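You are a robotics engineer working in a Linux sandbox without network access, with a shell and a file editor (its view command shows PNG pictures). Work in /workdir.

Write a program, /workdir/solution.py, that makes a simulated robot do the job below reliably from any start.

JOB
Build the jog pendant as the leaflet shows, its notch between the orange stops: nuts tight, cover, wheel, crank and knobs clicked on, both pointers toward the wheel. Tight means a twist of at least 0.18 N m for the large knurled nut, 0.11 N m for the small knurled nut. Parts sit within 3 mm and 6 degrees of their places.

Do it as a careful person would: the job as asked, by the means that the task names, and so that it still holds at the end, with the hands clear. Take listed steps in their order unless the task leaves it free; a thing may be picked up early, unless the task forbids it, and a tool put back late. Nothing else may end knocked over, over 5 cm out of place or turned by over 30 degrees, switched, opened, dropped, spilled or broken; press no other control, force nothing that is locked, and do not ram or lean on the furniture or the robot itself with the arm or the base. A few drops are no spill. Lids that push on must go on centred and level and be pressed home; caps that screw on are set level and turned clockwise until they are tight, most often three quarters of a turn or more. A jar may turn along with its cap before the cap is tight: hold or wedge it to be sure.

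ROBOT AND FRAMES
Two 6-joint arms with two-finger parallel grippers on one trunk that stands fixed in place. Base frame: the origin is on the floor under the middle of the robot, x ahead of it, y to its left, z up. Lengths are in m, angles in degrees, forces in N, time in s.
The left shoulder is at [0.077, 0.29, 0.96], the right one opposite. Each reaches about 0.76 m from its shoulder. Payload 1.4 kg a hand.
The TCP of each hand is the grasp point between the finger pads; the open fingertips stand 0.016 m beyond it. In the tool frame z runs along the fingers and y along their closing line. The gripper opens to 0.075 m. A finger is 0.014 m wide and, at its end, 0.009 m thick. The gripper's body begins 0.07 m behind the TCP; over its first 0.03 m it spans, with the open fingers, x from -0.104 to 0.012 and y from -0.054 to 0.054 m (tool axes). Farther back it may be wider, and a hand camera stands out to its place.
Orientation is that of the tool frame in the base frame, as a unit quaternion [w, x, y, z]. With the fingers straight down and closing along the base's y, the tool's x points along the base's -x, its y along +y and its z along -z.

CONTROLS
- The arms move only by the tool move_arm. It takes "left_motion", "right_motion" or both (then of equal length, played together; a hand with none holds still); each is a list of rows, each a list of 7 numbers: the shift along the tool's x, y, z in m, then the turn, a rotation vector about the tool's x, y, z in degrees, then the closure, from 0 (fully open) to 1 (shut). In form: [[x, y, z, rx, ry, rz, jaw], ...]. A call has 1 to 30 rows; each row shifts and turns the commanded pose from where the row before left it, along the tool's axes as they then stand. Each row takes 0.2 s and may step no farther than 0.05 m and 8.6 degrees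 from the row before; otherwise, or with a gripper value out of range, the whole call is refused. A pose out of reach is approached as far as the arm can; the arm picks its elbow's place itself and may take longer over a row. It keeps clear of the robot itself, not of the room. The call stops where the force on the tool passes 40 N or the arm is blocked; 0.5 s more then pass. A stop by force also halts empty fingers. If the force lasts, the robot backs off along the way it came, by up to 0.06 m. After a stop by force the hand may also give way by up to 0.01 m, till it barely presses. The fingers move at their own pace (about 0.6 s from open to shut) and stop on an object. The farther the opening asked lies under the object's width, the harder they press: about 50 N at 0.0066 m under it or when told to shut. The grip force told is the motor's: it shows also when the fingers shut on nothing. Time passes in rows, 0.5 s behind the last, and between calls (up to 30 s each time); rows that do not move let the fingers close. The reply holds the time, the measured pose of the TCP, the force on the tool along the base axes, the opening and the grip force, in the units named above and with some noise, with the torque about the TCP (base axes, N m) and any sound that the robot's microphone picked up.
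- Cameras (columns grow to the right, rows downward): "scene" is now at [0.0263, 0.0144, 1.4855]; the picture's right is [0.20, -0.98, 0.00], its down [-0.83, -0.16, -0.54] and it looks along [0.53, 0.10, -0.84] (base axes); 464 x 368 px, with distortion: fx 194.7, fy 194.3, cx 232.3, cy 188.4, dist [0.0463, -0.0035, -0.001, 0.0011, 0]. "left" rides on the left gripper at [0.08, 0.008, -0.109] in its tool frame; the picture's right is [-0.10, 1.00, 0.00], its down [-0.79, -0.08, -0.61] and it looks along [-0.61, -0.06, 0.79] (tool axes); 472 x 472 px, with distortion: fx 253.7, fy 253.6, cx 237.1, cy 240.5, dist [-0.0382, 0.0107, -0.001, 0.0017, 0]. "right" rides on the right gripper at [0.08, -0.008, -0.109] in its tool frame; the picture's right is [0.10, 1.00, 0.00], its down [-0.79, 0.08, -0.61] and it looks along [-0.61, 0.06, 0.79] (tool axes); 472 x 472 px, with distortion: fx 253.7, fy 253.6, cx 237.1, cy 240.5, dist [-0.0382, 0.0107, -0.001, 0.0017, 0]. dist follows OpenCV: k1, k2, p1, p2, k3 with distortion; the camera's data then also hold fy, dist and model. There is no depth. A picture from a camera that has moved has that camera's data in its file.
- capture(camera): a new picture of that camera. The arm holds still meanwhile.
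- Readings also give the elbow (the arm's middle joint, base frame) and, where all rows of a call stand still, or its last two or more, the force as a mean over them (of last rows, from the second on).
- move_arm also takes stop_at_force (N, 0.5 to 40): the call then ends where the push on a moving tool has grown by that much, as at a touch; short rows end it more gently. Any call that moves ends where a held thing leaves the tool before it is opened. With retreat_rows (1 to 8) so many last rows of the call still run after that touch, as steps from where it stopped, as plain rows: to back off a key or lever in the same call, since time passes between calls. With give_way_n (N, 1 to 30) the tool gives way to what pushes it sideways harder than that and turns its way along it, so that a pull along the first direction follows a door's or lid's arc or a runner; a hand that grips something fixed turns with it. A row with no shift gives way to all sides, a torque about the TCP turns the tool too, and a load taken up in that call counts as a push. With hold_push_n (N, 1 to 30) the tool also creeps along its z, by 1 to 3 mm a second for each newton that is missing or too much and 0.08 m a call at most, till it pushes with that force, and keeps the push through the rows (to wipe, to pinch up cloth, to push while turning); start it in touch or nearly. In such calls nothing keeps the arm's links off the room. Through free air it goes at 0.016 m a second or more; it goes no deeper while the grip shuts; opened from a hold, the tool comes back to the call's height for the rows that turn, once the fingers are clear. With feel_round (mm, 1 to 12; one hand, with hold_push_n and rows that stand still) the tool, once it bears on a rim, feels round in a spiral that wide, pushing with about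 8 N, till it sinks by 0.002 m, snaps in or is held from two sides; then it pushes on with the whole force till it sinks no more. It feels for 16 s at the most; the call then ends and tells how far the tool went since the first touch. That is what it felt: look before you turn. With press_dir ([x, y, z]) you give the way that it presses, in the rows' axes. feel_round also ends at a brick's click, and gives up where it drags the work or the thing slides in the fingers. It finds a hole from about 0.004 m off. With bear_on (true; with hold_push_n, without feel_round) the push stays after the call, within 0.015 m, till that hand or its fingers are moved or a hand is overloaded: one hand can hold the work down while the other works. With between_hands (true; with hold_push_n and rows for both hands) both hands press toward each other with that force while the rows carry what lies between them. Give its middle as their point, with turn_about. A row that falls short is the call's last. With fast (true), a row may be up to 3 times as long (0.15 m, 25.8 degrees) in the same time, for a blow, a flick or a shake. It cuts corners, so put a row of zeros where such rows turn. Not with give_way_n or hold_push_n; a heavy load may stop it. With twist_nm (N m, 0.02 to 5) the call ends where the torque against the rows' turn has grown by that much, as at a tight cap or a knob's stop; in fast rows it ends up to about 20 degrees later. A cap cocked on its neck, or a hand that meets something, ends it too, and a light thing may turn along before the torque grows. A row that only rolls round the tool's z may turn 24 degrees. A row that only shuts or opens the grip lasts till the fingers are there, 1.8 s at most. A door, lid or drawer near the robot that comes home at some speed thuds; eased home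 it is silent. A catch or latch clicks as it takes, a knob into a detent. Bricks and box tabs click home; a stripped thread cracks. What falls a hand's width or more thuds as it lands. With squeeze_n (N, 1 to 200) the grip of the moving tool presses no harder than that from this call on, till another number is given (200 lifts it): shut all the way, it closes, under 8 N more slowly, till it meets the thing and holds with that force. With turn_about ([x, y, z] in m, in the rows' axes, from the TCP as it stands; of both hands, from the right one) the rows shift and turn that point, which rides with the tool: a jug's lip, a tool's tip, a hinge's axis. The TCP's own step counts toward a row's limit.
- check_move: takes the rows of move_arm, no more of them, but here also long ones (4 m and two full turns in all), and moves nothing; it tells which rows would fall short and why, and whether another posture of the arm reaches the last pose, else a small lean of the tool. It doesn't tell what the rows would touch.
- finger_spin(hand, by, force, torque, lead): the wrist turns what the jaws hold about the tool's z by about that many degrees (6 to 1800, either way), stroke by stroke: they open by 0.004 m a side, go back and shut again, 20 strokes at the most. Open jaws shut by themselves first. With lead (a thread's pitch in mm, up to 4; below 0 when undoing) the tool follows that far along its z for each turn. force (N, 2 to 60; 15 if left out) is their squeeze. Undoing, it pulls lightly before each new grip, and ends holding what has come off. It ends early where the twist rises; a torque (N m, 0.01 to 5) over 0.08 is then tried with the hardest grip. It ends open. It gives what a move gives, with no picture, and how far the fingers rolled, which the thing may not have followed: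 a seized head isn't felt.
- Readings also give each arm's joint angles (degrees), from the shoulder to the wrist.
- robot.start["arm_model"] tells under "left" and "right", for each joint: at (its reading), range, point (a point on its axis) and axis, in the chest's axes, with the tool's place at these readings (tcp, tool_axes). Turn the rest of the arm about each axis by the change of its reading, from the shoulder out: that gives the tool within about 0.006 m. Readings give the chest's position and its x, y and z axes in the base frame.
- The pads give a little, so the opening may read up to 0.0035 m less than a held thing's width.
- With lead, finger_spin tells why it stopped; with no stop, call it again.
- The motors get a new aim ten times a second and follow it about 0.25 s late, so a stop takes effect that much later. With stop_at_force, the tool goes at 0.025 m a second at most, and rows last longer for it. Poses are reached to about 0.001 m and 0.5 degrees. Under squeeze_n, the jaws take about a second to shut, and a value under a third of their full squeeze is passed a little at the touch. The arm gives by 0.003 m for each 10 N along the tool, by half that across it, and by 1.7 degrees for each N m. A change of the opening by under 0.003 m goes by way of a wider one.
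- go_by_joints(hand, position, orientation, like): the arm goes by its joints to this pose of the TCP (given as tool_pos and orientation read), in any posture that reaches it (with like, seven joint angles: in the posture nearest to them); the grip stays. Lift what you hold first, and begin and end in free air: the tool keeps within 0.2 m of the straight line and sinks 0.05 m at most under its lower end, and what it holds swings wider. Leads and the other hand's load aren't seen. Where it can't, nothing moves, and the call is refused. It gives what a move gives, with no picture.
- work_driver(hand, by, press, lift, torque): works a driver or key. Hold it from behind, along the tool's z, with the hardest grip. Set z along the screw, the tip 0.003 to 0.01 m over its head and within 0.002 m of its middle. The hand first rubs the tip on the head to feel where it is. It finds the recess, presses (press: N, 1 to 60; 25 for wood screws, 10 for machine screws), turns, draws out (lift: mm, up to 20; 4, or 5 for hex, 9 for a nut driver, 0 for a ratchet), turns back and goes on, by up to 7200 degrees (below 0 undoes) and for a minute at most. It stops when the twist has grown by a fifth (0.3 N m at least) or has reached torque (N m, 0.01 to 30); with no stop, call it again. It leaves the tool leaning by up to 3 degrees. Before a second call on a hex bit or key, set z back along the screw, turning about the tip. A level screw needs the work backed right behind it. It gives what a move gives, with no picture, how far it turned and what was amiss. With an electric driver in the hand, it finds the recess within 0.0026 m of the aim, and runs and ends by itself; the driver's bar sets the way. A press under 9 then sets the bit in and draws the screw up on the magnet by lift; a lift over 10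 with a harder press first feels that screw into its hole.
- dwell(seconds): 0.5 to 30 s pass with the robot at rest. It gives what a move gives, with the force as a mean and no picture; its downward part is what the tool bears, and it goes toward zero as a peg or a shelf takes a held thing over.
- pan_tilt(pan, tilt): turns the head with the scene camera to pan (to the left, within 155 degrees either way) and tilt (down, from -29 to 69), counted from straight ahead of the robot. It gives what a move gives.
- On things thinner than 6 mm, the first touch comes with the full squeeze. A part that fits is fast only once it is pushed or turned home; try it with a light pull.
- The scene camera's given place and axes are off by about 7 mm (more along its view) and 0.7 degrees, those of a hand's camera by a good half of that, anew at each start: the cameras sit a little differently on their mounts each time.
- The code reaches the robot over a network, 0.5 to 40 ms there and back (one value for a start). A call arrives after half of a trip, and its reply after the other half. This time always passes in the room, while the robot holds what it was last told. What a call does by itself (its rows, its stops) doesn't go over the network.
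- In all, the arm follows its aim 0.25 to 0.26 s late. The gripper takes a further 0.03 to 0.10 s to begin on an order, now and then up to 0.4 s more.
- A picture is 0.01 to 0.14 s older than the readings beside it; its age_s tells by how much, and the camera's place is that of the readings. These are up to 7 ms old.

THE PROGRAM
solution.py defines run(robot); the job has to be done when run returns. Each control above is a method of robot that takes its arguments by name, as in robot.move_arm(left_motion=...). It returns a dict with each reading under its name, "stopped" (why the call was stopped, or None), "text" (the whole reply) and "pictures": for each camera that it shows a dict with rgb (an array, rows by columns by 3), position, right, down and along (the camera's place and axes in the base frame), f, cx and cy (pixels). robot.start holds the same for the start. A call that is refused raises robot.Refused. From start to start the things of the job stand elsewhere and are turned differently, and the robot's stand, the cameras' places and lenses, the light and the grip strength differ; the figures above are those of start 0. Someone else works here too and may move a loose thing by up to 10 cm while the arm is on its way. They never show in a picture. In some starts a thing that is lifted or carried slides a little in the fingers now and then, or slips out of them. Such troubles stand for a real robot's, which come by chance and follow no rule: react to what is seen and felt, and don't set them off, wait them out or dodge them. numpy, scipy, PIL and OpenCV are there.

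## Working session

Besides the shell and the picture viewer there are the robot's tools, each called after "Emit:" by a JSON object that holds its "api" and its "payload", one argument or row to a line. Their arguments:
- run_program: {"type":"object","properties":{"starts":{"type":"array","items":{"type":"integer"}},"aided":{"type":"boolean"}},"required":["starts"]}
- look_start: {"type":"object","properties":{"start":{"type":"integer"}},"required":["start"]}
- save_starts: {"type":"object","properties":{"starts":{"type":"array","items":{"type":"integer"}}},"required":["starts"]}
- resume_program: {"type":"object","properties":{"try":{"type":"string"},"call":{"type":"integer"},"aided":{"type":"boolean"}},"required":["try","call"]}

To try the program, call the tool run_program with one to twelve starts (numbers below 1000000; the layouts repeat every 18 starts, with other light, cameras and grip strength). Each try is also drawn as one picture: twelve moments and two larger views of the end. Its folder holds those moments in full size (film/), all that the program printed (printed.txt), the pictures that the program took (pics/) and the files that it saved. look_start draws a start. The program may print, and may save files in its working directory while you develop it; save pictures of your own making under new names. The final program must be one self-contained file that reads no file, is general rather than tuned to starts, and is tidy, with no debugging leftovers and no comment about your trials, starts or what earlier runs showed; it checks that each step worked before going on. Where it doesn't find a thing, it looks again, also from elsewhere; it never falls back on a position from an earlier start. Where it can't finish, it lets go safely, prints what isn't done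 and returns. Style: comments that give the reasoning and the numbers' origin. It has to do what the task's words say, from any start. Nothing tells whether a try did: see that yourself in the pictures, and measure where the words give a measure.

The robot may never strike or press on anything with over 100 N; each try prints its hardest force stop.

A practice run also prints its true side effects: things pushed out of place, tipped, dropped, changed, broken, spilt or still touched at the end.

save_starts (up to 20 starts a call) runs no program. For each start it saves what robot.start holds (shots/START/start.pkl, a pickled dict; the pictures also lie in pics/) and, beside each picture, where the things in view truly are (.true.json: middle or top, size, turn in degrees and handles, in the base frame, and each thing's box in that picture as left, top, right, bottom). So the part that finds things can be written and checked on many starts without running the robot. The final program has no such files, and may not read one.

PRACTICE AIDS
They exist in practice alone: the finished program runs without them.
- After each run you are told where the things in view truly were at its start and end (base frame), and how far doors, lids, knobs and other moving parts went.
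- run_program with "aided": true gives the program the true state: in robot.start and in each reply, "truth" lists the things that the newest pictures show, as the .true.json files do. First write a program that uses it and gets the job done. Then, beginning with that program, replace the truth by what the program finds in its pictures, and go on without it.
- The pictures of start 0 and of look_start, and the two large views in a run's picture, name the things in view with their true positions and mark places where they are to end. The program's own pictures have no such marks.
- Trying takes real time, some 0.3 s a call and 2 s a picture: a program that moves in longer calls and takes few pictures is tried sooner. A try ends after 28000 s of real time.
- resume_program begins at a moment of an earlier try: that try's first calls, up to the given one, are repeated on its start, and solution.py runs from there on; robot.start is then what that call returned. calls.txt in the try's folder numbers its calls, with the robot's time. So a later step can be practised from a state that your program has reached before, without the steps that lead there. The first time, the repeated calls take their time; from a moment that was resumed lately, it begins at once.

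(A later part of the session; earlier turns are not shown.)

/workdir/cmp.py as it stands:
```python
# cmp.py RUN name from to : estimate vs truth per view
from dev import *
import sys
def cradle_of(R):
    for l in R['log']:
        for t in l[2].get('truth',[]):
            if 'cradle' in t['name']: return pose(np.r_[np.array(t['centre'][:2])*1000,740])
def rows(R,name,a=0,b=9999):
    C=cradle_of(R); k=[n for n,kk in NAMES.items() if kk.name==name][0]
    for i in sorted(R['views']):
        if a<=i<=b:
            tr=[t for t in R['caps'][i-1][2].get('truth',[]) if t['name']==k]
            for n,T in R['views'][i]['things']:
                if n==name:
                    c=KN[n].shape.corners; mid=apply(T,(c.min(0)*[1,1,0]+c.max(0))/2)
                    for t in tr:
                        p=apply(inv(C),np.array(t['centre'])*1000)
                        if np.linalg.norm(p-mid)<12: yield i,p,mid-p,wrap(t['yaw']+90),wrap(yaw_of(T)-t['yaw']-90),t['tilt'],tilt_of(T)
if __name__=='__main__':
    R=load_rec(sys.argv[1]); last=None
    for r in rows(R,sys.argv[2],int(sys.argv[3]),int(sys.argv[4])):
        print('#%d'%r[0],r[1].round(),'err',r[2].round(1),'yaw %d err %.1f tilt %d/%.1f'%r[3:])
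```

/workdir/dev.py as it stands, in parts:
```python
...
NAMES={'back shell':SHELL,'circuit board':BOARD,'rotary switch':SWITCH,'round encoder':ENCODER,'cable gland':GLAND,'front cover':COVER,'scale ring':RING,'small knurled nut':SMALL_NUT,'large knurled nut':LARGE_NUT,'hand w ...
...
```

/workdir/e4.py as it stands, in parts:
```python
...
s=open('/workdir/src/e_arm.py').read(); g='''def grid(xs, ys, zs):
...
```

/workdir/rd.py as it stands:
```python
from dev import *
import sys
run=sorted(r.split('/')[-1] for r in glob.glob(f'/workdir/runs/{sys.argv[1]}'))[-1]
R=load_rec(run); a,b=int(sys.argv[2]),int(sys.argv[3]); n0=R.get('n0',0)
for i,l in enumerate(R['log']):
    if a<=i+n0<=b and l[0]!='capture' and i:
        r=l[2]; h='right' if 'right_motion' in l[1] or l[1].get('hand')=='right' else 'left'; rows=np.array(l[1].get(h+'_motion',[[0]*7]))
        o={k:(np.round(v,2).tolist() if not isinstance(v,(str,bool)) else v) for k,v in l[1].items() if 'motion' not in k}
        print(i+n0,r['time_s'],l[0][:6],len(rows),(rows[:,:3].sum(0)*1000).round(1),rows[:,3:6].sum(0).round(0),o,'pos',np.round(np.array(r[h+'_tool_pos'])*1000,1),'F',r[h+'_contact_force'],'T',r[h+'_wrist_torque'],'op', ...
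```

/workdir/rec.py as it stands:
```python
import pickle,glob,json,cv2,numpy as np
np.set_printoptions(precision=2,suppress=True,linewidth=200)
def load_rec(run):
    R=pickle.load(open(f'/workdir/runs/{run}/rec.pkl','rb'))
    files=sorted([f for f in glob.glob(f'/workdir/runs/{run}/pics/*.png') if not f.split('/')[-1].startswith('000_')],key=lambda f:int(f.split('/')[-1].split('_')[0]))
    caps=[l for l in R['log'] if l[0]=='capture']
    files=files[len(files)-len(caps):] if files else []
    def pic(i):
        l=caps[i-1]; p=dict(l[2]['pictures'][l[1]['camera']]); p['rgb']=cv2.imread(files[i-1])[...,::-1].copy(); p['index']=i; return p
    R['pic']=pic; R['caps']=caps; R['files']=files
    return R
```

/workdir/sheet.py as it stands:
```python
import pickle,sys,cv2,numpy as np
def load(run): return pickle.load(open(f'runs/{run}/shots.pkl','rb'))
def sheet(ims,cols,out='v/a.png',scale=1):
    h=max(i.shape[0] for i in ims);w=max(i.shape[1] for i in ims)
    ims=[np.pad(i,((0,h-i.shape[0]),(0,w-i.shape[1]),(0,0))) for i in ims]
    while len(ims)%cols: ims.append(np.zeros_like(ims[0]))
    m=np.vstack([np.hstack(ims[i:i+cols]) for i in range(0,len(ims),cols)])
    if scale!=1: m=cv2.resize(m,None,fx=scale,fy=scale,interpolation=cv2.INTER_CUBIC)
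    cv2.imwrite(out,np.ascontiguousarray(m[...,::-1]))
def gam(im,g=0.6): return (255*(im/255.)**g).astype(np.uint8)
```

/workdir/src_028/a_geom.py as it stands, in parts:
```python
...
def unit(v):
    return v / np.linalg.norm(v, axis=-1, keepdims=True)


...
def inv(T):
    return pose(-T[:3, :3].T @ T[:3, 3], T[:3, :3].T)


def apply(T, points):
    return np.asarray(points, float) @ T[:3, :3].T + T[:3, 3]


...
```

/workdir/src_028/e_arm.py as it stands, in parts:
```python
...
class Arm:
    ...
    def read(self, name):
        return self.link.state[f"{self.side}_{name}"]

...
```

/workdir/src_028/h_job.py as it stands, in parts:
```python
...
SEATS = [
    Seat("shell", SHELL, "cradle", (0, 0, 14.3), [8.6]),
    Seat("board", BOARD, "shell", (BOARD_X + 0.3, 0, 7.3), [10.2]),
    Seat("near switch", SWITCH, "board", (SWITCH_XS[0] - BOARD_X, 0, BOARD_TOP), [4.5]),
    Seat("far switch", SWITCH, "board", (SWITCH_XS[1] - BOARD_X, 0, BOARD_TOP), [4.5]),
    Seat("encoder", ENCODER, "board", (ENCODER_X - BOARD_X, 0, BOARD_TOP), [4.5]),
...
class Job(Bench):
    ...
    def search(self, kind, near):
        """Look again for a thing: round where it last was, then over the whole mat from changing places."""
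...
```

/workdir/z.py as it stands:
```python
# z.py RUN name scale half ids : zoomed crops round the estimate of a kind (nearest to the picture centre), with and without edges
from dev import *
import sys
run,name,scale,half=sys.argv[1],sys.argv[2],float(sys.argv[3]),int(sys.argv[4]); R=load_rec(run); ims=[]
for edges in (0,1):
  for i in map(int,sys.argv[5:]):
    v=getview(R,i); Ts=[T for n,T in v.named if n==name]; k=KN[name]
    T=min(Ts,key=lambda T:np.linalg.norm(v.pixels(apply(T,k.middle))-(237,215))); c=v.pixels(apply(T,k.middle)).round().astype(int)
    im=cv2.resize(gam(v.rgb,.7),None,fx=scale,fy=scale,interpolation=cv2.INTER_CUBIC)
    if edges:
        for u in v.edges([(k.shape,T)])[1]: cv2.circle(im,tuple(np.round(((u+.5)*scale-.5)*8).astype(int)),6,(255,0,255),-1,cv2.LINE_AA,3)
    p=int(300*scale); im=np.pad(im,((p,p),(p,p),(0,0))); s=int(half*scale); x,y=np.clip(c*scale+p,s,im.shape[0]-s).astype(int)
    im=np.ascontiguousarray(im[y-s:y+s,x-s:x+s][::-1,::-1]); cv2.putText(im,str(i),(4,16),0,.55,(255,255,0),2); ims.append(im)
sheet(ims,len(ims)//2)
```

```bash
cd /workdir; cat > q15.py <<'E'
# landings vs truth -> landings.pkl
from cmp import *
import re,pickle
out=[]
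for d in sorted(glob.glob('/workdir/runs/02[78]*')):
    run=d.split('/')[-1]; R=load_rec(run); C=cradle_of(R); L=open(d+'/log.txt').read().split('\n')
    if C is None: continue
    i=None; n=0
    for l in L:
        m=re.search(r'errand (.*?) (left|right).*lean (\S+)',l)
        if m: n+=1; lean=float(m.group(3))
        m=re.search(r'hold .* #(\d+)',l)
        if m: i=int(m.group(1))
        m=re.search(r's (landed|entered|shoved) ([a-z ]*?) (\d+ )?\[(.*?)\] (\S+)',l)
        if not m: continue
        name=m.group(2); seat=[s for s in SEATS if s.name==name][0]; V=R['views'][i]; tool=V['cam']@V['gripper'][2]; tip=apply(tool,Z*10)
        tr=[(np.linalg.norm(apply(inv(C),np.array(t['centre'])*1000)-tip),t) for t in R['caps'][i-1][2].get('truth',[]) if NAMES.get(t['name']) is seat.kind]
        if not tr: continue
        t=min(tr,key=lambda x:x[0])[1]; p=apply(inv(C),np.array(t['centre'])*1000); c=seat.kind.shape.corners
        est=min([apply(T,(c.min(0)*[1,1,0]+c.max(0))/2) for nn,T in V['things'] if nn==seat.kind.name],key=lambda e:np.linalg.norm(e-tip))
        out.append(dict(run=run,n=n,lean=lean,what=m.group(1),name=name,miss=np.array(m.group(4).split(),float),push=float(m.group(5)),true=p,est=est,sight=unit(est-V['cam'][:3,3]),tilt=t['tilt'],pic=i,call=int(l.split()[0])))
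pickle.dump(out,open('landings.pkl','wb'))
import collections
g=collections.defaultdict(list)
for o in out: g[o['name']].append(o)
for name,os in g.items():
    hops=collections.Counter((o['run'],o['n']) for o in os if o['what']=='landed')
    first={}
    for o in os: first.setdefault((o['run'],o['n']),o)
    e=np.array([(o['est']-o['true'])@o['sight'] for o in first.values()])
    print(name,'hops',sorted(hops.values()),'along err',np.sort(e).round(1))
E
python3 q15.py
```

```text
near switch hops [1, 1, 1, 1, 2, 6] along err [-4.7 -3.  -2.5 -1.6 -1.5 -1.  -0.9 -0.8 -0.4 -0.   0.2  0.3  0.6  1.8]
far switch hops [1, 1, 1, 1, 1, 2] along err [-1.6 -0.6 -0.5 -0.3 -0.2 -0.  -0.   0.7  0.9  1.1  4.8]
encoder hops [1, 1, 1, 1, 1, 3] along err [-2.4 -1.3 -1.1 -1.1 -0.3  0.8  1.4  1.4  1.5  1.6  1.8]
gland hops [1, 1, 2, 2, 4, 4, 6, 20] along err [-1.4 -0.4 -0.  -0.   0.   0.3  0.4  0.5  0.6  1.   1.2]
far nut hops [1, 1] along err [-0.6 -0.4  0.2  1.4]
near knob hops [1] along err [-3.1  0.7]
board hops [1, 1, 1, 1, 1, 1] along err [-0.8 -0.8 -0.7 -0.5 -0.3 -0.1  0.5]
shell hops [1, 1, 1, 1, 1, 1] along err [-0.5 -0.3 -0.3 -0.2 -0.2 -0.1 -0. ]
cover hops [2, 2, 2, 3, 21, 21, 21, 21, 21, 21, 21, 21] along err [-4.3 -3.8 -2.4 -1.5 -1.4 -0.6 -0.2 -0.   0.4  0.6  0.7  0.7]
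ring hops [2, 2, 2, 20] along err [-1.7 -0.9 -0.5 -0.5]
near nut hops [1, 1, 1, 4, 20, 20, 20, 20, 20, 20, 20, 20] along err [-5.9 -3.3 -3.  -0.7  0.   0.1  0.3  0.6  0.7  1.6  1.7  2.3]
large nut hops [1, 2] along err [-1.3  0.4]
wheel hops [1] along err [0.6]
far knob hops [1] along err [-2.8]
crank hops [1] along err [3.7]
```

```bash
cd /workdir; cat > q16.py <<'E'
from dev import *
import pickle,collections,sys
out=pickle.load(open('landings.pkl','rb'))
AX=dict(zip(('near switch','far switch','encoder','near nut','far nut','large nut','ring','wheel','near knob','far knob','cover','shell','board','gland','crank'),(-44,-10,46,-44,-10,46,46,46,-44,-10,0,0,6.4,-88.5,46)))
for name in sys.argv[1:]:
    g=collections.defaultdict(list)
    for o in out:
        if o['name']==name and o['run'].startswith('028') and o['what']!='shoved' and o['push']>3:
            g[round(o['true'][2])].append((o['true'][0]-AX[name],o['true'][1],o['tilt']))
    print(name)
    for z in sorted(g):
        c=collections.Counter((int(round(x)),int(round(y))) for x,y,_ in g[z])
        print('  z',z,'n',len(g[z]),' '.join(f'{x},{y}'+(f'*{n}' if n>1 else '') for (x,y),n in c.most_common(14)))
E
python3 q16.py "near nut" "far nut" "large nut" ring "near switch" "far switch" encoder gland
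```

```text
near nut
  z 52 n 3 0,0*3
  z 53 n 1 3,-1
  z 54 n 2 3,-2*2
  z 55 n 1 1,2
  z 56 n 1 2,2
  z 57 n 12 3,-2*2 2,3*2 3,-1*2 3,3 5,-1 4,-1 5,-2 2,-1 3,0
  z 58 n 18 2,0*5 5,-1*3 4,0*2 3,0*2 6,-2*2 2,-1*2 6,-1 5,-2
  z 60 n 171 1,0*18 2,1*14 0,1*14 -1,1*12 -2,1*10 2,-2*10 0,0*10 3,1*10 -1,0*9 -1,2*8 2,0*7 1,1*5 -2,0*4 1,2*4
  z 61 n 26 -1,3*7 0,1*4 0,2*4 -1,4*2 4,1*2 1,0 3,-1 -1,1 -1,2 0,4 3,1 3,2
  z 62 n 2 3,1 5,1
  z 63 n 2 2,3*2
  z 64 n 1 3,3
  z 65 n 2 4,5*2
  z 66 n 2 -2,5*2
  z 67 n 12 3,5*4 -4,0 7,-1 -3,3 2,5 3,6 4,7 6,8 4,6
far nut
  z 53 n 1 0,-1
  z 55 n 1 1,-1
large nut
  z 58 n 2 0,0*2
  z 63 n 1 3,2
ring
  z 48 n 2 0,-1*2
  z 61 n 2 -4,2*2
  z 62 n 9 -5,1*3 -3,1*2 -4,1*2 -5,2 -4,0
  z 71 n 1 -7,2
near switch
  z 43 n 4 0,0*2 0,-1 1,0
  z 45 n 1 1,0
  z 47 n 4 3,-1 1,-1 2,-1 1,0
  z 48 n 2 4,-2 5,-1
far switch
  z 43 n 3 -1,-1 1,-1 1,0
  z 48 n 1 2,-1
encoder
  z 46 n 5 1,-1*2 0,-2 1,0 1,-2
  z 50 n 2 3,-3 2,-2
gland
  z 25 n 2 0,0*2
  z 26 n 4 0,0*4
  z 35 n 6 0,0*4 0,-1*2
  z 36 n 5 0,1*3 0,-1*2
  z 38 n 17 2,1*4 2,0*3 4,0*3 2,-1*2 0,-1 4,-1 6,-2 0,0 -2,1
  z 39 n 11 2,-2*2 2,0*2 2,-1*2 0,-1*2 4,-2 0,0 -2,0
```

```bash
cd /workdir; python3 - <<'E'
from dev import *
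import pickle
out=pickle.load(open('landings.pkl','rb'))
for o in out:
    if o['name']=='gland' and o['run'].startswith('028') and (o['run']!='028_start10' or o['call']<600 or o['call']>680): print(o['run'][4:],o['pic'],o['what'][:3],'miss',o['miss'].round(1),o['push'],'true',o['true'].round(),o['tilt'],'err',(o['est']-o['true']).round(1))
E
```

```text
start0 205 lan miss [ -1.2   1.8 -13.2   0.3  -0.1  -0. ] 7.3 true [-87.  -2.  39.] 1 err [-0.4  0.2 -0.4]
start0 206 lan miss [ 0.1  0.  -2.1  0.2 -0.1  0.2] 2.3 true [-88.   0.  28.] 1 err [-0.5  0.  -0.4]
start0 207 ent miss [-0.1  0.1  0.1  0.2 -0.1  0.2] 5.0 true [-88.   0.  26.] 1 err [-0.4 -0.  -0.6]
start10 207 lan miss [ -0.9   0.7 -14.2  -0.    0.1   0. ] 10.0 true [-87.  -1.  38.] 1 err [-0.4  0.   1.7]
start10 208 lan miss [  0.    1.1 -10.9   0.    0.3   0.1] 8.1 true [-88.  -1.  35.] 1 err [-0.4 -0.3  1.4]
start10 209 lan miss [ -0.8   1.  -14.1   0.    0.4   0.3] 12.3 true [-88.  -1.  38.] 1 err [ 0.5 -0.2  1.6]
start10 210 sho miss [ -0.4   1.1 -14.3   0.4   1.    0.3] 10.2 true [-86.  -1.  38.] 1 err [-0.5 -0.4  1.5]
start10 211 lan miss [ -1.9   2.  -14.4   0.1  -0.   -0.1] 8.4 true [-85.  -2.  39.] 1 err [-1.4 -0.2  0.9]
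start10 212 lan miss [  0.2  -0.1 -14.3   0.   -0.1  -0.4] 10.3 true [-87.   0.  39.] 0 err [-1.5 -0.1  0.8]
start10 216 lan miss [  0.   -0.1 -14.3   0.2   0.8   0.3] 11.6 true [-87.   0.  38.] 1 err [-1.4 -0.   1.7]
start10 217 sho miss [ -1.2   0.2 -14.2   0.2   0.8   0.4] 11.6 true [-86.  -1.  38.] 1 err [-1.2  0.7  1.6]
start10 218 lan miss [ -1.   -0.2 -14.3  -0.1   0.2   0.3] 12.9 true [-86.   0.  38.] 1 err [-1.3 -0.   1.8]
start10 219 lan miss [ -0.7   0.2 -14.4  -0.   -0.   -0.2] 9.5 true [-86.  -1.  39.] 1 err [-1.6  0.6  0.9]
start10 220 lan miss [  0.7  -0.5 -14.3  -0.   -0.1  -0.2] 13.5 true [-87.   0.  38.] 1 err [-2.   0.3  1.8]
start10 221 sho miss [ -0.6  -0.1 -14.4  -0.2  -0.    0.3] 13.5 true [-86.   0.  38.] 1 err [-1.7 -0.1  1.9]
start10 222 lan miss [  0.5  -1.  -14.3  -0.1   0.   -0.1] 14.3 true [-87.   1.  38.] 1 err [-1.9 -0.2  1.8]
start10 259 lan miss [ -1.1  -0.6 -12.7  -0.2   0.3  -0.1] 8.0 true [-88.   0.  38.] 1 err [0.7 0.6 0.1]
start10 260 lan miss [ 0.2 -0.6 -9.5 -0.1 -0.1  0.3] 9.1 true [-89.   0.  35.] 1 err [ 0.5  0.6 -0. ]
start10 261 ent miss [ 0.  -0.5 -9.4 -0.1 -0.1  0.3] 13.3 true [-88.   0.  35.] 1 err [-0.3  0.5 -0.1]
start10 280 lan miss [ 0.6  0.6 -9.6  0.  -0.2  0. ] 3.3 true [-89.  -1.  36.] 1 err [-0.7  0.8 -0.9]
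start10 281 ent miss [ 0.6  0.7 -9.5 -0.  -0.6 -0.2] 8.7 true [-89.  -1.  36.] 1 err [-0.7  0.7 -1. ]
start10 282 sho miss [ 0.8  1.  -9.4  0.6 -0.8 -0.5] 7.6 true [-89.  -1.  36.] 1 err [-0.9  0.4 -1. ]
start10 283 lan miss [ -0.4   0.7 -12.8   0.4  -0.1  -0.1] 6.1 true [-88.  -1.  39.] 0 err [-0.9  0.7 -0.7]
start10 284 lan miss [ -1.   -0.2 -13.   -0.1   0.1  -0.2] 5.6 true [-88.   0.  39.] 0 err [-0.4  0.7 -0.6]
start10 285 sho miss [ -0.7  -0.2 -12.8   0.2   0.2  -0.2] 5.0 true [-88.   0.  39.] 0 err [-0.7  0.7 -0.7]
start10 286 lan miss [ 0.5 -0.3 -9.5 -0.1 -0.3 -0.1] 4.6 true [-89.   0.  35.] 1 err [-0.8  0.7  0.1]
start10 287 ent miss [ 0.7 -0.3 -9.5 -0.1 -0.4 -0. ] 8.4 true [-89.   0.  35.] 1 err [-0.9  0.8  0. ]
start10 288 sho miss [ 0.6  0.2  0.6 -0.  -0.6  0.1] 5.4 true [-89.   0.  25.] 1 err [-0.7  0.3 -0. ]
start11 215 lan miss [ 0.1  0.1 -1.1  0.  -0.1  0.2] 1.0 true [-89.   0.  27.] 1 err [ 0.1 -0.2 -0.4]
start11 216 ent miss [-0.3  0.3  0.5  0.1  0.   0.3] 8.2 true [-89.   0.  25.] 1 err [ 0.4 -0.4 -0. ]
start2 192 lan miss [-0.7 -0.3 -9.1 -0.   0.   0.1] 5.5 true [-88.   1.  36.] 1 err [-0.  -0.5 -1.4]
start2 193 ent miss [ 0.1  0.   0.9 -0.  -0.7  0.4] 6.5 true [-88.   0.  26.] 1 err [-0.7  0.2 -1.3]
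start4 180 lan miss [ -0.7   0.8 -12.6   0.    0.1   0. ] 3.3 true [-88.  -1.  39.] 0 err [ 0.4  0.2 -0.9]
start4 181 lan miss [ -2.    2.8 -12.6  -0.    0.1  -0.1] 2.5 true [-86.  -3.  39.] 0 err [-0.3  0.3 -0.9]
start4 182 lan miss [  1.8  -0.3 -12.5   0.2  -0.3   0.1] 3.3 true [-90.   0.  39.] 0 err [ 0.   0.3 -1. ]
start4 183 sho miss [  1.8  -0.2 -12.7   0.8  -0.8  -0. ] 2.8 true [-90.   0.  39.] 1 err [ 0.1  0.2 -0.8]
start4 184 lan miss [ 0.  -0.5 -9.6  0.3 -0.5 -0.1] 3.8 true [-88.   1.  36.] 1 err [-0.2 -0.6 -0.9]
start4 185 ent miss [ 0.  -0.5 -9.5  0.4 -0.6 -0.1] 6.7 true [-88.   1.  36.] 1 err [-0.2 -0.6 -1. ]
start4 186 sho miss [ 0.  -0.3 -9.5  0.7 -0.9 -0.2] 5.6 true [-88.   0.  36.] 1 err [-0.2  0.1 -0.9]
start4 187 lan miss [ -1.1  -0.3 -12.8   0.2  -0.4  -0.3] 4.2 true [-87.   0.  39.] 0 err [-0.2  0.1 -0.7]
start4 192 lan miss [ 0.4  0.  -0.8 -0.3  0.8  0. ] -0.2 true [-89.   0.  27.] 1 err [ 0.2 -0.2 -0.8]
start4 193 ent miss [ 0.7 -0.2  0.6 -0.3  0.8  0.1] 3.6 true [-89.   0.  25.] 1 err [-0.3  0.1 -0.2]
start9 170 lan miss [ -1.3   1.2 -13.3  -0.2   0.    0.2] 9.2 true [-87.  -1.  39.] 1 err [-0.3 -0.1 -0.2]
start9 171 lan miss [ -1.6   1.5 -13.4  -0.1   0.    0.3] 9.9 true [-87.  -2.  39.] 1 err [-0.1  0.7 -0.1]
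start9 172 lan miss [  2.4  -1.  -13.2  -0.    0.1   0.1] 10.6 true [-91.   1.  38.] 1 err [-0.1  0.1  0.7]
start9 173 sho miss [  1.4  -0.3 -13.1   0.2  -0.    0.3] 10.0 true [-90.   0.  38.] 1 err [-0.1  0.4  0.6]
start9 174 lan miss [ 2.   0.3 -3.2  0.3  0.6  0.3] 3.1 true [-89.   0.  26.] 1 err [ 0.  -0.4  2.3]
start9 175 ent miss [ 1.9  0.4 -2.9  0.3  0.7  0.3] 10.2 true [-88.   0.  26.] 1 err [-2.5 -0.2  2.3]
```

```bash
cd /workdir; W=130 ./lg 028_start10 404 420 "refit\|trued"; python3 rd.py 028_start10 406 412 | cut -c1-170;  W=130 ./lg 028_start10 716 724 "refit\|trued\|offset"; python3 rd.py 028_start10 717 721| cut -c1-150; python3 - <<'E'
from cmp import *
R=load_rec('028_start10'); C=cradle_of(R); last=None
for i,(n,k,r) in enumerate(R['log']):
    for t in r.get('truth',[]):
        if t['name']=='crank handle' and n=='capture':
            s=(tuple(apply(inv(C),np.array(t['centre'])*1000).round()),t['tilt'])
            if s!=last: print(i,s)
            last=s; li=i
    if 1100<i<1204 and n=='capture' and any(t['name']=='crank handle' for t in r['truth']): print('  seen',i,end='')
E
```

```text
404 596s hold 0.55 0.00 [-0.8 0.1 0.4 -0.1 1.5 0.1] open 33.80 #158
406 598s hold 0.54 0.00 [0 0 0 0 0.2 0.0] open 33.80 #159
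407 600s >> move_arm stopped in row 6 (left hand): the held thing left the tool; the commanded pose is now the measured one
407 600s TROUBLE the left arm was stopped: stopped in row 6 (left hand): the held thing left the tool; the commanded pose is now t
411 606s >> move_arm stopped in row 5 (left hand): the arm was blocked; the commanded pose is now the measured one
411 606s TROUBLE the left arm was stopped: stopped in row 5 (left hand): the arm was blocked; the commanded pose is now the measur
407 600.1 move_a 6 [-13.1   0.3 -58.8] [0. 1. 0.] {} pos [577.2 217.1 812.9] F [8.2, -0.9, -2.3] T [0.01, 0.07, 0.01] op 0.0 stopped in row 6 (left hand): the held thing 
408 601.0 move_a 1 [0. 0. 0.] [0. 0. 0.] {'squeeze_n': 200} pos [589.8 216.3 838. ] F [3.1, 0.1, 1.2] T [-0.01, -0.03, 0.01] op 0.0078 
409 601.8 move_a 1 [0. 0. 0.] [0. 0. 0.] {'squeeze_n': 200} pos [ 226.1 -358.5  947.2] F [0.4, -0.7, 0.5] T [-0.01, -0.01, 0.01] op 0.0751 
410 603.6 move_a 6 [ 11.4   3.2 -58.9] [-2. -6. -5.] {} pos [562.7 222.  890.1] F [-6.5, 1.8, -1.5] T [-0.03, -0.08, -0.04] op 0.0078 
411 605.8 move_a 5 [14.8  2.4 18.7] [-1.  5. -0.] {} pos [540.8 224.4 851.3] F [-10.1, 2.5, -0.1] T [-0.04, -0.03, 0.0] op 0.0078 stopped in row 5 (left hand): the arm wa
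412 606.8 move_a 1 [0. 0. 0.] [0. 0. 0.] {'squeeze_n': 200} pos [538.  226.9 848.1] F [-4.4, 0.7, -2.1] T [-0.01, 0.0, -0.03] op 0.0161 
717 1053s hold 0.40 0.36 [-0.6 0 -0.3 0.1 -3.4 0.0] open 17.80 #260
717 1053s landed gland 1 [0.2 -0.6 -9.5 -0.1 -0.1 0.3] 9.10
719 1055s hold 0.39 0.36 [-0.4 0.1 -0.2 0.2 -2.9 -0.0] open 17.80 #261
719 1055s entered gland 1 [0 -0.5 -9.4 -0.1 -0.1 0.3] 13.30
720 1057s >> move_arm stopped in row 6 (left hand): the force on the tool passed its limit at 40 N (the readings are from after th
720 1057s TROUBLE the left arm was stopped: stopped in row 6 (left hand): the force on the tool passed its limit at 40 N (the read
718 1054.8 move_a 4 [ 1.  -0.2  8.4] [-0. -0.  0.] {} pos [364.5 186.2 787.1] F [-2.8, 1.4, 13.3] T [0.04, -0.19, 0.06] op 0.0178 
720 1056.8 move_a 6 [-2.5 -4.7 14.1] [-0. -0.  0.] {} pos [363.8 185.9 783.6] F [0.4, 0.1, -0.4] T [0.04, 0.07, 0.01] op 0.0178 stopped in row 6 (left
721 1057.5 move_a 1 [ 0.2 -0.1  2. ] [-0. -0.  0.] {} pos [364.6 186.9 784. ] F [0.1, 0.0, 1.7] T [0.02, -0.06, -0.01] op 0.0178 
3 ((np.float64(9.0), np.float64(-281.0), np.float64(13.0)), 0)
  seen 1103  seen 11061111 ((np.float64(59.0), np.float64(-325.0), np.float64(6.0)), 86)
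  seen 1111  seen 1113  seen 1120  seen 1122  seen 1124  seen 1126  seen 1128  seen 1130  seen 1132  seen 1134  seen 1136  seen 1140  seen 1142  seen 1144  seen 1148  seen 1150  seen 1152  seen 1154  seen 1157  seen 1159  seen 1162  seen 1167  seen 1169  seen 1172  seen 1177  seen 1179  seen 1182  seen 1187  seen 1189  seen 1192  seen 1199  seen 1201  seen 12031231 ((np.float64(61.0), np.float64(-323.0), np.float64(6.0)), 86)
```

```bash
cd /workdir; python3 - <<'E'
from cmp import *
R=load_rec('028_start10'); C=cradle_of(R); print(C[:3,3])
for i in [407,408,410,411,412,414,415]+list(range(1105,1114)):
    n,k,r=R['log'][i]
    if n!='move_arm': print(i,n,k); continue
    s='right' if 'right_motion' in k else 'left'; m=np.array(k[s+'_motion'])
    print(i,s,len(m),np.round(r[s+'_joint angles']),(np.array(r[s+'_tool_pos'])*1000-C[:3,3]).round(),r[s+'_contact_force'],r.get('heard'),(r['stopped'] or '')[:18])
E
grep -i "crank\|side eff\|moved" runs/028_start10/*.txt | grep -v "log.txt" | head
```

```text
[450. 180. 740.]
407 left 6 [ 9. 75.  0. 22. 73. 89.  0.] [127.  37.  73.] [8.2, -0.9, -2.3] None stopped in row 6 (
408 left 1 [ 9. 73.  0. 22. 72. 89.  0.] [140.  36.  98.] [3.1, 0.1, 1.2] None 
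410 left 6 [ 9. 47.  0. 59. 54. 90.  6.] [113.  42. 150.] [-6.5, 1.8, -1.5] None 
411 left 5 [ 9. 53.  0. 56. 59. 91.  6.] [ 91.  44. 111.] [-10.1, 2.5, -0.1] None stopped in row 5 (
412 left 1 [ 8. 53.  0. 56. 60. 91.  6.] [ 88.  47. 108.] [-4.4, 0.7, -2.1] None 
414 left 8 [  9.  29.   0. 103.  13.  99.  16.] [ 78.  60. 108.] [6.8, -0.5, -1.9] None 
415 capture {'camera': 'left'}
1105 left 13 [13. 53.  0. 54. 70. 96. 44.] [ 57.   3. 118.] [1.1, -0.2, -1.1] None 
1106 capture {'camera': 'left'}
1107 left 13 [  5. -14.   0. 124.  74.  90.   6.] [-247.  103.  211.] [0.4, -1.0, 1.0] None 
1108 right 11 [ 47.   8.   0. 104.  68.  88.  54.] [-230. -248.  206.] [-0.1, -1.4, -0.7] None 
1109 right 11 [26. 68.  0. 32. 80. 88. 23.] [  27. -250.   98.] [-9.6, -5.2, -1.0] None 
1110 right 6 [21. 59.  0. 50. 72. 89. 17.] [  27. -304.   93.] [2.4, 1.7, -0.5] None 
1111 capture {'camera': 'right'}
1112 right 11 [ 25.  54.   0.  59.  67.  89. -30.] [  20. -310.   93.] [3.3, 1.7, 0.3] None 
1113 capture {'camera': 'right'}
runs/028_start10/printed.txt:Not done: near nut, far nut, large nut, wheel, near knob, far knob, crank.
```

```bash
cd /workdir; grep -n "TROUBLE" runs/028_start{0,11,2}/log.txt | cut -c1-120 | awk '{c[$4$5$6$7$8$9]++; if (c[$4$5$6$7$8$9]<2) print}'; W=110 ./lg 028_start4 1106 1133 "trued\|offset"
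```

```text
runs/028_start0/log.txt:173: 143  210s TROUBLE the fingers are not round the circuit board
runs/028_start0/log.txt:273: 223  315s TROUBLE the fingers did not get the rotary switch properly
runs/028_start0/log.txt:741: 560  750s TROUBLE the left arm was stopped: stopped in row 8 (left hand): the held thing le
runs/028_start0/log.txt:761: 577  785s TROUBLE no arm can take the front cover to its place
runs/028_start11/log.txt:40:  55   74s TROUBLE the right arm was stopped: out of reach
runs/028_start2/log.txt:165: 161  250s TROUBLE the circuit board is no longer where it was
runs/028_start2/log.txt:1107: 745 1044s TROUBLE the cover does not go into its place
runs/028_start2/log.txt:1681:1066 1491s TROUBLE the cover does not go into its place
1106 1605s inspect large nut 0.60 [0.3 2.9 -7.5 0 0 0.0] tilt 14.75 [52.5 -189.1 5.4] #391
1106 1605s direct 1.81
1106 1605s errand large nut right 1.81 yaw 10.62 lean 20.00 open 39.10
1111 1617s refit large nut 0.44 [50.0 -188.8 -0.3] q=0.44 n=100 #392
1111 1617s descend 24.57 [-3.6 -2.7 -4.2 -2.3 1.6 0.8]
1113 1619s refit large nut 0.44 [50.3 -188.4 -1.1] q=0.44 n=100 #393
1113 1619s descend 16.57 [0.7 1.8 -0.6 -1.6 1.6 0.3]
1115 1621s refit large nut 0.67 [51.2 -188.1 -0.5] q=0.67 n=99 #394
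1115 1621s descend 16.57 [2.9 3.7 1.2 -7.3 6.3 -0.1]
1117 1623s refit large nut 0.68 [50.1 -189.0 0.6] q=0.68 n=99 #395
1117 1623s descend 16.57 [-0.2 2.1 0.5 -6.2 4.1 -0.2]
1119 1624s refit large nut 0.67 [50.4 -188.8 0.2] q=0.67 n=99 #396
1119 1624s descend 16.57 [1.0 2.1 0.1 -4.4 2.6 -0.1]
1121 1627s refit large nut 0.66 [50.1 -189.1 0.5] q=0.66 n=99 #397
1121 1627s descend 16.57 [-0.9 0.1 2.9 -2.6 2.1 -0.3]
1123 1629s refit large nut 0.66 [49.7 -188.7 0.3] q=0.66 n=99 #398
1123 1629s descend 16.57 [0.2 0.1 2.9 -1.6 1.8 0.2]
1125 1630s refit large nut 0.66 [49.7 -189.2 0.8] q=0.66 n=99 #399
1125 1630s descend 16.57 [0.4 0.5 2.4 -0.5 0.6 0.2]
1127 1632s refit large nut 0.64 [49.9 -188.6 0.0] q=0.64 n=99 #400
1129 1633s refit large nut 0.62 [50.5 -187.4 -1.0] q=0.62 n=99 #401
1130 1633s refit large nut 0.62 [50.8 -187.5 -1.2] q=0.62 n=99 #402
1130 1633s down [1.0 -0.4 -1.2 0.2 0.6 0.1] tips 3.36 2.20
1131 1634s grip 0.00 25.10
1132 1636s TROUBLE the fingers did not get the large nut properly
```

```bash
cd /workdir; python3 cmp.py 028_start4 "large nut" 389 406 | cut -c1-90;  W=110 ./lg 028_start0 128 143 "trued\|offset" | tail -12;  W=110 ./lg 028_start0 205 223 "trued\|offset" | tail -12; python3 z.py 028_start4 "large nut" 3 40 391 392 394 402
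```

```text
#390 [  50. -190.    4.] err [ 2.2 -2.   8.9] yaw -17 err 16.0 tilt 0/14.8
#391 [  50. -190.    4.] err [ 2.2 -2.   8.9] yaw -17 err 16.0 tilt 0/14.8
#392 [  50. -190.    4.] err [2.5 0.9 1.4] yaw -17 err 16.0 tilt 0/14.7
#393 [  50. -190.    4.] err [-0.6  0.5 -0.5] yaw -17 err 16.3 tilt 0/12.5
#394 [  50. -190.    4.] err [-0.1  1.  -1.2] yaw -17 err 16.6 tilt 0/10.9
#395 [  50. -190.    4.] err [ 1.1  1.8 -0.6] yaw -17 err 17.1 tilt 0/2.0
#396 [  50. -190.    4.] err [0.1 1.  0.5] yaw -17 err 17.1 tilt 0/0.3
#397 [  50. -190.    4.] err [0.3 1.2 0.1] yaw -17 err 17.1 tilt 0/0.8
#398 [  50. -190.    4.] err [0.1 1.  0.4] yaw -17 err 17.1 tilt 0/0.7
#399 [  50. -190.    4.] err [-0.2  1.4  0.2] yaw -17 err 17.1 tilt 0/0.7
#400 [  50. -190.    4.] err [-0.3  0.8  0.7] yaw -17 err 17.1 tilt 0/0.5
#401 [  50. -190.    4.] err [-0.1  1.4 -0.1] yaw -17 err 17.1 tilt 0/0.4
#402 [  50. -190.    4.] err [ 0.5  2.5 -1.1] yaw -17 err 17.1 tilt 0/0.5
#403 [  51. -188.    4.] err [-0.2  0.5 -1.3] yaw -17 err 17.1 tilt 0/0.6
#404 [  51. -188.    4.] err [-0.2  0.5 -1.3] yaw -17 err 17.1 tilt 0/0.6
#406 [  51. -188.    4.] err [-1.5 -0.1  2.1] yaw -17 err 17.5 tilt 0/9.7
131 201s refit circuit board 0.68 [170.5 195.1 -0.1] q=0.68 n=667 #59
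131 201s descend 16.51 [2.3 -1.4 0.3 -0.1 -0.1 -0.1]
133 203s refit circuit board 0.68 [171.2 195.2 1.1] q=0.68 n=660 #60
133 203s descend 16.51 [3.8 -1.2 2.4 -0.1 -0.3 -0.2]
135 205s refit circuit board 0.69 [174.7 194.1 0.4] q=0.69 n=675 #61
135 205s descend 16.51 [6.7 -1.0 0.1 0 -0.4 0.2]
137 207s refit circuit board 0.69 [173.1 195.2 1.7] q=0.69 n=620 #62
139 208s refit circuit board 0.68 [175.0 194.4 2.0] q=0.68 n=632 #63
141 209s refit circuit board 0.69 [173.8 193.7 0.8] q=0.69 n=635 #64
143 210s refit circuit board 0.68 [174.4 193.8 2.3] q=0.68 n=617 #65
143 210s down [5.7 -1.4 2.2 0 -0.9 0.5] tips 6.05 -0.30
143 210s TROUBLE the fingers are not round the circuit board
209 301s descend 20 [-1.3 1.9 -3.4 0 0.1 -0.0]
211 303s refit rotary switch 0.58 [216.4 -27.7 1.8] q=0.58 n=121 #91
211 303s descend 20 [-2.4 0.6 -8.2 0.1 -0.1 0.0]
213 304s refit rotary switch 0.61 [216.8 -28.0 2.7] q=0.61 n=121 #92
213 304s descend 20 [0.4 -0.6 -0.6 0 -0.3 -0.0]
215 307s refit rotary switch 0.64 [216.4 -27.5 2.1] q=0.58 n=120 #93
217 309s refit rotary switch 0.64 [215.3 -28.4 1.8] q=0.55 n=118 #94
219 310s refit rotary switch 0.63 [215.2 -28.2 1.8] q=0.39 n=118 #95
221 312s refit rotary switch 0.62 [215.4 -28.8 1.8] q=0.62 n=123 #96
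221 312s down [-0.7 -0.4 -12.2 0 -0.4 0.4] tips 22.01 -0.40
222 313s grip 8.30 19.80
223 315s TROUBLE the fingers did not get the rotary switch properly
```

View /workdir/v/a.png

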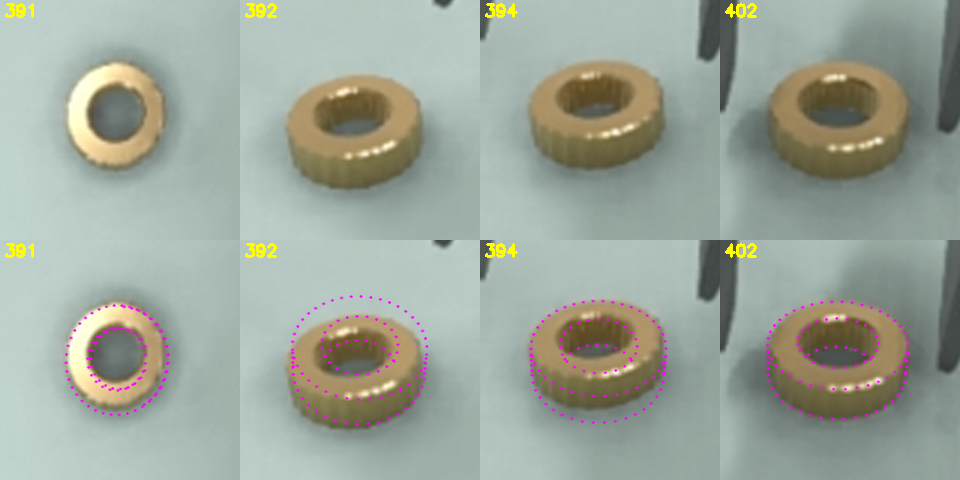

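```bash
cd /workdir; cat > rj.py <<'E'
from cmp import *
R=load_rec(sys.argv[1]); C=cradle_of(R)
for i in range(int(sys.argv[2]),int(sys.argv[3])+1):
    n,k,r=R['log'][i]
    if n!='move_arm': continue
    s='right' if 'right_motion' in k else 'left'; m=np.array(k[s+'_motion']); q=r[s+'_orientation']; M=Rotation.from_quat([*q[1:],q[0]]).as_matrix()
    print(i,s[0],len(m),'cmd',(M@m[:,:3].sum(0)*1000).round().astype(int),'q',np.round(r[s+'_joint angles'])[[0,1,3,4,5,6]].astype(int),'at',(np.array(r[s+'_tool_pos'])*1000-C[:3,3]).round(1),'F',np.round(r[s+'_contact_force']).astype(int),r.get('heard') or '',(r['stopped'] or '')[:18])
E
python3 rj.py 028_start0 126 142; python3 rj.py 028_start0 205 222; ./ev 028_start0 100 230 | grep errand
```

```text
126 l 6 cmd [-1  0 -1] q [ -3  78  24  75  90 112] at [169.  205.4  40.3] F [-5  0  0]  
128 l 5 cmd [1 0 1] q [ -2  79  23  76  90 112] at [170.1 204.2  42.1] F [-5  0  0]  
130 l 6 cmd [-1 -1  0] q [ -2  78  25  75  90 112] at [168.8 203.5  42.4] F [-4  0  0]  
132 l 4 cmd [-1 -1  0] q [ -2  78  25  75  90 112] at [167.  203.9  40.3] F [ 2  0 -1]  
134 l 5 cmd [2 0 1] q [ -2  80  21  77  90 112] at [168.4 203.6  42.7] F [-6  0  0]  
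136 l 6 cmd [  0   0 -13] q [ -2  80  23  75  90 112] at [167.1 204.3  25.3] F [ 8  0 -2]  
138 l 1 cmd [0 0 1] q [ -2  80  22  76  90 112] at [171.2 204.4  32.1] F [-6  0  1]  
140 l 3 cmd [ 1  0 -6] q [ -2  82  20  77  90 112] at [165.7 204.1  21.2] F [-11   1   2]  
142 l 2 cmd [-1  0  4] q [ -2  82  20  76  90 112] at [168.1 203.4  24.1] F [4 1 0]  
206 l 6 cmd [ -2   3 -13] q [22 71 44 23 90  2] at [207.  -29.9  51.8] F [11 -4 -2]  
208 l 5 cmd [1 0 2] q [23 72 41 25 90  2] at [209.1 -31.   57.5] F [10 -5 -1]  
210 l 4 cmd [-1  1 -1] q [22 71 40 26 90  2] at [210.5 -30.   62.3] F [-5  1  2]  
212 l 3 cmd [-1  0 -3] q [22 72 42 25 90  2] at [208.6 -29.1  54.5] F [ 3 -2  0]  
214 l 7 cmd [  0   0 -18] q [22 73 42 22 90  2] at [208.7 -29.2  40.3] F [-4  1  2]  
216 l 3 cmd [ 0  0 -7] q [22 74 43 21 90  2] at [207.7 -29.4  28.5] F [1 0 0]  
218 l 2 cmd [0 0 5] q [22 74 44 21 90  2] at [206.3 -27.6  26.4] F [-3  2 -1]  
220 l 4 cmd [1 0 9] q [22 73 41 24 90  2] at [207.2 -30.4  47.4] F [-8  3  0]  
222 l 1 cmd [0 0 0] q [23 72 41 24 90  2] at [207.6 -31.6  48.9] F [-2  2  0]  
116 errand board left 2.47 yaw 113.08 lean 0 open 37.80
150 errand board left 2.94 yaw 23.59 lean 20 open 24.80
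```

```bash
cd /workdir; cat dev.py | cut -c1-220; cat src/a_geom.py | grep -A3 "^def " | grep -v "^--" | head -90; cat q8.py q9.py q11.py | cut -c1-200
```

```text
from rec import *
from sheet import sheet,gam
import glob as _g
for f in sorted(_g.glob('/workdir/src/[a-y]*_*.py')): exec(open(f).read())
NAMES={'back shell':SHELL,'circuit board':BOARD,'rotary switch':SWITCH,'round encoder':ENCODER,'cable gland':GLAND,'front cover':COVER,'scale ring':RING,'small knurled nut':SMALL_NUT,'large knurled nut':LARGE_NUT,'hand w
def truth_T(t,C=np.eye(4)):
    k=NAMES[t['name']]; T=pose(np.array(t['centre'])*1000,yaw=t['yaw']+90)
    c=k.shape.corners; T=T@pose(-(c.min(0)*[1,1,0]+c.max(0))/2)
    return inv(C)@T
def draw(v,items,scale=2,g=0.6,bodies=()):
    im=cv2.resize(gam(v.rgb,g),None,fx=scale,fy=scale,interpolation=cv2.INTER_CUBIC)
    for it in items:
        _,uv,_=v.edges([it[:2]],bodies)
        for u in uv: cv2.circle(im,tuple(np.round(((u+.5)*scale-.5)*8).astype(int)),5,it[2] if len(it)>2 else (255,0,255),-1,cv2.LINE_AA,3)
    return im[::-1,::-1]
def mkview(R,m,C):
    p=R['pic'](m[1]); v=View(p,inv(C)@m[2],[(s,inv(m[3])@T) for s,T in fingers_at(m[4])+[(PALM,pose())]]); v.rgb=p['rgb']; v.hand=m[5]; return v
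def dbg(*a,**k): pass
KN={k.name:k for k in LOOSE_KINDS+[CRADLE]}
def getview(R,i):
    d=R['views'][i]; p=R['pic'](i); v=View(p,d['cam'],list(zip([FINGERS[-1],FINGERS[1],PALM],d['gripper']))); v.rgb=p['rgb']; v.index=i
    v.things=[(KN[n].shape,T) for n,T in d['things']]; v.named=d['things']; return v
def show(run,ids,cols=3,crop=None,scale=1,edges=True,g=0.6):
    R=load_rec(run) if isinstance(run,str) else run; ims=[]
    for i in ids:
        if i in R['views']:
            v=getview(R,i); im=cv2.resize(gam(v.rgb,g),None,fx=scale,fy=scale,interpolation=cv2.INTER_CUBIC)
            for k,it in enumerate(v.things if edges else []):
                _,uv,_=v.edges([it],v.things[:k]+v.things[k+1:])
                for u in uv: cv2.circle(im,tuple(np.round(((u+.5)*scale-.5)*8).astype(int)),4,(255,0,255) if k else (0,200,255),-1,cv2.LINE_AA,3)
        else: im=cv2.resize(gam(R['pic'](i)['rgb'],g),None,fx=scale,fy=scale,interpolation=cv2.INTER_CUBIC)
        if crop: im=im[int(crop[1]*scale):int(crop[3]*scale),int(crop[0]*scale):int(crop[2]*scale)]
        im=np.ascontiguousarray(im[::-1,::-1]); cv2.putText(im,str(i),(4,16),0,.55,(255,255,0),2); ims.append(im)
    sheet(ims,min(cols,len(ims)))
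def vec(*values):
    return np.array(values, float)


def grid(xs, ys, zs):
    return np.array(list(itertools.product(xs, ys, zs)), float)


def unit(v):
    return v / np.linalg.norm(v, axis=-1, keepdims=True)


def cross(a, b):
    return a[..., [1, 2, 0]] * b[..., [2, 0, 1]] - a[..., [2, 0, 1]] * b[..., [1, 2, 0]]


def rot(rotvec):
    return cv2.Rodrigues(np.radians(np.asarray(rotvec, float)))[0]


def rotvec(R):
    if np.trace(R) < -0.9:      # near half a turn, where the short formula loses the axis
        return Rotation.from_matrix(R).as_rotvec(degrees=True)
    axis = vec(R[2, 1] - R[1, 2], R[0, 2] - R[2, 0], R[1, 0] - R[0, 1])
def pose(p=(0, 0, 0), R=None, yaw=0.0):
    T = np.eye(4)
    T[:3, :3] = rot(Z * yaw) if R is None else R
    T[:3, 3] = p
def inv(T):
    return pose(-T[:3, :3].T @ T[:3, 3], T[:3, :3].T)


def apply(T, points):
    return np.asarray(points, float) @ T[:3, :3].T + T[:3, 3]


def nudged(T, d):
    """T shifted by d[:3] and turned about its own origin by d[3:]."""
    return pose(T[:3, 3] + d[:3], rot(d[3:]) @ T[:3, :3])

def gap(A, B):
    """The nudge that takes B to A."""
    return np.r_[A[:3, 3] - B[:3, 3], rotvec(A[:3, :3] @ B[:3, :3].T)]

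def shifted(T, d):
    return pose(T[:3, 3] + d, T[:3, :3])


def wrap(angle, period=360.0):
    return (angle + period / 2) % period - period / 2


def yaw_of(T):
    return np.degrees(np.arctan2(T[1, 0], T[0, 0]))


def angle_between(a, b):
    return np.degrees(np.arctan2(np.linalg.norm(cross(a, b)), np.dot(a, b)))


def tilt_of(T):
    return angle_between(T[:3, 2], Z)


def swing(a, b):
    """The shortest rotation that takes direction a to b."""
    axis = cross(a, b)
    return rot(axis / (np.linalg.norm(axis) + 1e-12) * angle_between(a, b))
# offline planning check from a checkpoint: vantage + errands for all loose things
from dev import *
import sys,time
exec(open('src/z_dev.py').read())
def dbg(*a,**k): pass
class Fake:
    def __init__(s,st): s.start=st
def load(run,name=None):
    R=load_rec(run); st=R['check'][name or list(R['check'])[0]]
    b=restore(Job,Fake(R['log'][0][2]),st); b.mishaps=0
    for a in b.arms: a.width=None; a.drift=pose()
    return b,R
if __name__=='__main__':
  for run,p,yaw in (('027_start6',(-79,348,0),29),('027_start4',(-94,362,0),174)):
    b,R=load(run)
    for t in b.loose(GLAND): b.things.remove(t)
    g=Thing(GLAND,pose(p,yaw=yaw)@pose((4.2,0,0))); b.things.append(g); arm=b.arms[0]
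    for turn in (-35,35):
        T=b.vantage(arm,g.middle,215,turn); print(turn, None if T is None else (T[:3,3],yaw_of(T@pose(yaw=180)),180-tilt_of(T)))
    t0=time.time(); e=Planner(b,g).aside(arm); print(e and (e.cost,e.width,180-tilt_of(e.grasp),e.goal[:3,3]),time.time()-t0)
from q8 import *
from layouts import layout
b,R=load('027_start0'); room,edges,mat=b.room,b.edges,b.mat
for s in range(int(sys.argv[1]),18,2):
    L=layout(s); st=pickle.load(open(f'shots/{s}/start.pkl','rb')); c=[t for t in L if 'cradle' in t['name']]
    C=pose(np.r_[pickle.load(open('cradles.pkl','rb'))[s],740]); j=Job(Fake(R['log'][0][2])); j.room,j.edges,j.mat=room,edges,mat
    for a in j.arms: a.base=inv(C)
    j.things+=[Thing(NAMES[t['name']],truth_T(t,C)) for t in L if 'cradle' not in t['name']]
    for t in j.things[1:]:
        if t.T[2,3]<2.5: t.T[2,3]=0
    out=[]
    for t in j.things[1:]:
        p=t.middle
        if t.kind.grips and (abs(p[1])>270 or p[0]>150 or p[0]<-90 and abs(p[1])>200):
            e=Planner(j,t).aside(j.arms[0]); arm=j.nearer_arm(p-40*Y); v=[j.vantage(arm,p,205+t.kind.radius/2,k) is not None for k in (-35,35)]
            if not e or e.cost>6 or not all(v): out.append(f"{t.kind.name} {p[:2].round()} yaw {yaw_of(t.T):.0f} cost {e and round(e.cost,1)} v{sum(v)}")
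    print(s,len(j.things),'missing',[k.name for k in j.missing()],'|',' ; '.join(out),flush=True)
from q8 import *
from layouts import layout
b,R=load('027_start0'); room,edges,mat=b.room,b.edges,b.mat
def bench(s):
    L=layout(s); C=pose(np.r_[pickle.load(open('cradles.pkl','rb'))[s],740]); j=Job(Fake(R['log'][0][2])); j.room,j.edges,j.mat=room,edges,mat
    for a in j.arms: a.base=inv(C)
    j.things+=[Thing(NAMES[t['name']],truth_T(t,C)) for t in L if 'cradle' not in t['name']]
    for t in j.things[1:]:
        if t.T[2,3]<2.5: t.T[2,3]=0
    return j
if __name__=='__main__':
  print(edges)
  for s,kind,p in ((10,SWITCH,(92,368)),(11,GLAND,(74,375)),(4,GLAND,(-98,362)),(13,RING,(137,-282)),(8,SMALL_NUT,(40,-295))):
    j=bench(s); t=min(j.loose(kind),key=lambda t:np.linalg.norm(t.middle[:2]-p)); P=Planner(j,t); arm=j.nearer_arm(t.middle)
    print(s,kind.name,t.T[:3,3],[(o.kind.name,(o.T[:3,3]-t.T[:3,3]).round()) for o in j.things if o is not t and np.linalg.norm(o.middle-t.middle)<75], 'bearing',arm.bearing(t.middle))
    rows=[]
    for lean in (0,20,30,35,40,45,50):
        for c,g,w in grasps(t,lean):
            T=t.T@g; q=arm.solve(T,margin=4)
            if q is not None: rows.append((j.overshoot(T),lean,wrap(yaw_of(T@pose(yaw=180))),c,P.room_for(T,w,(3,4.5,7))[0],q[2],q[4],q[5]))
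    rows=np.array(rows); print(rows[np.argsort(np.maximum(rows[:,0],0)-rows[:,4])[:4]].round())
```

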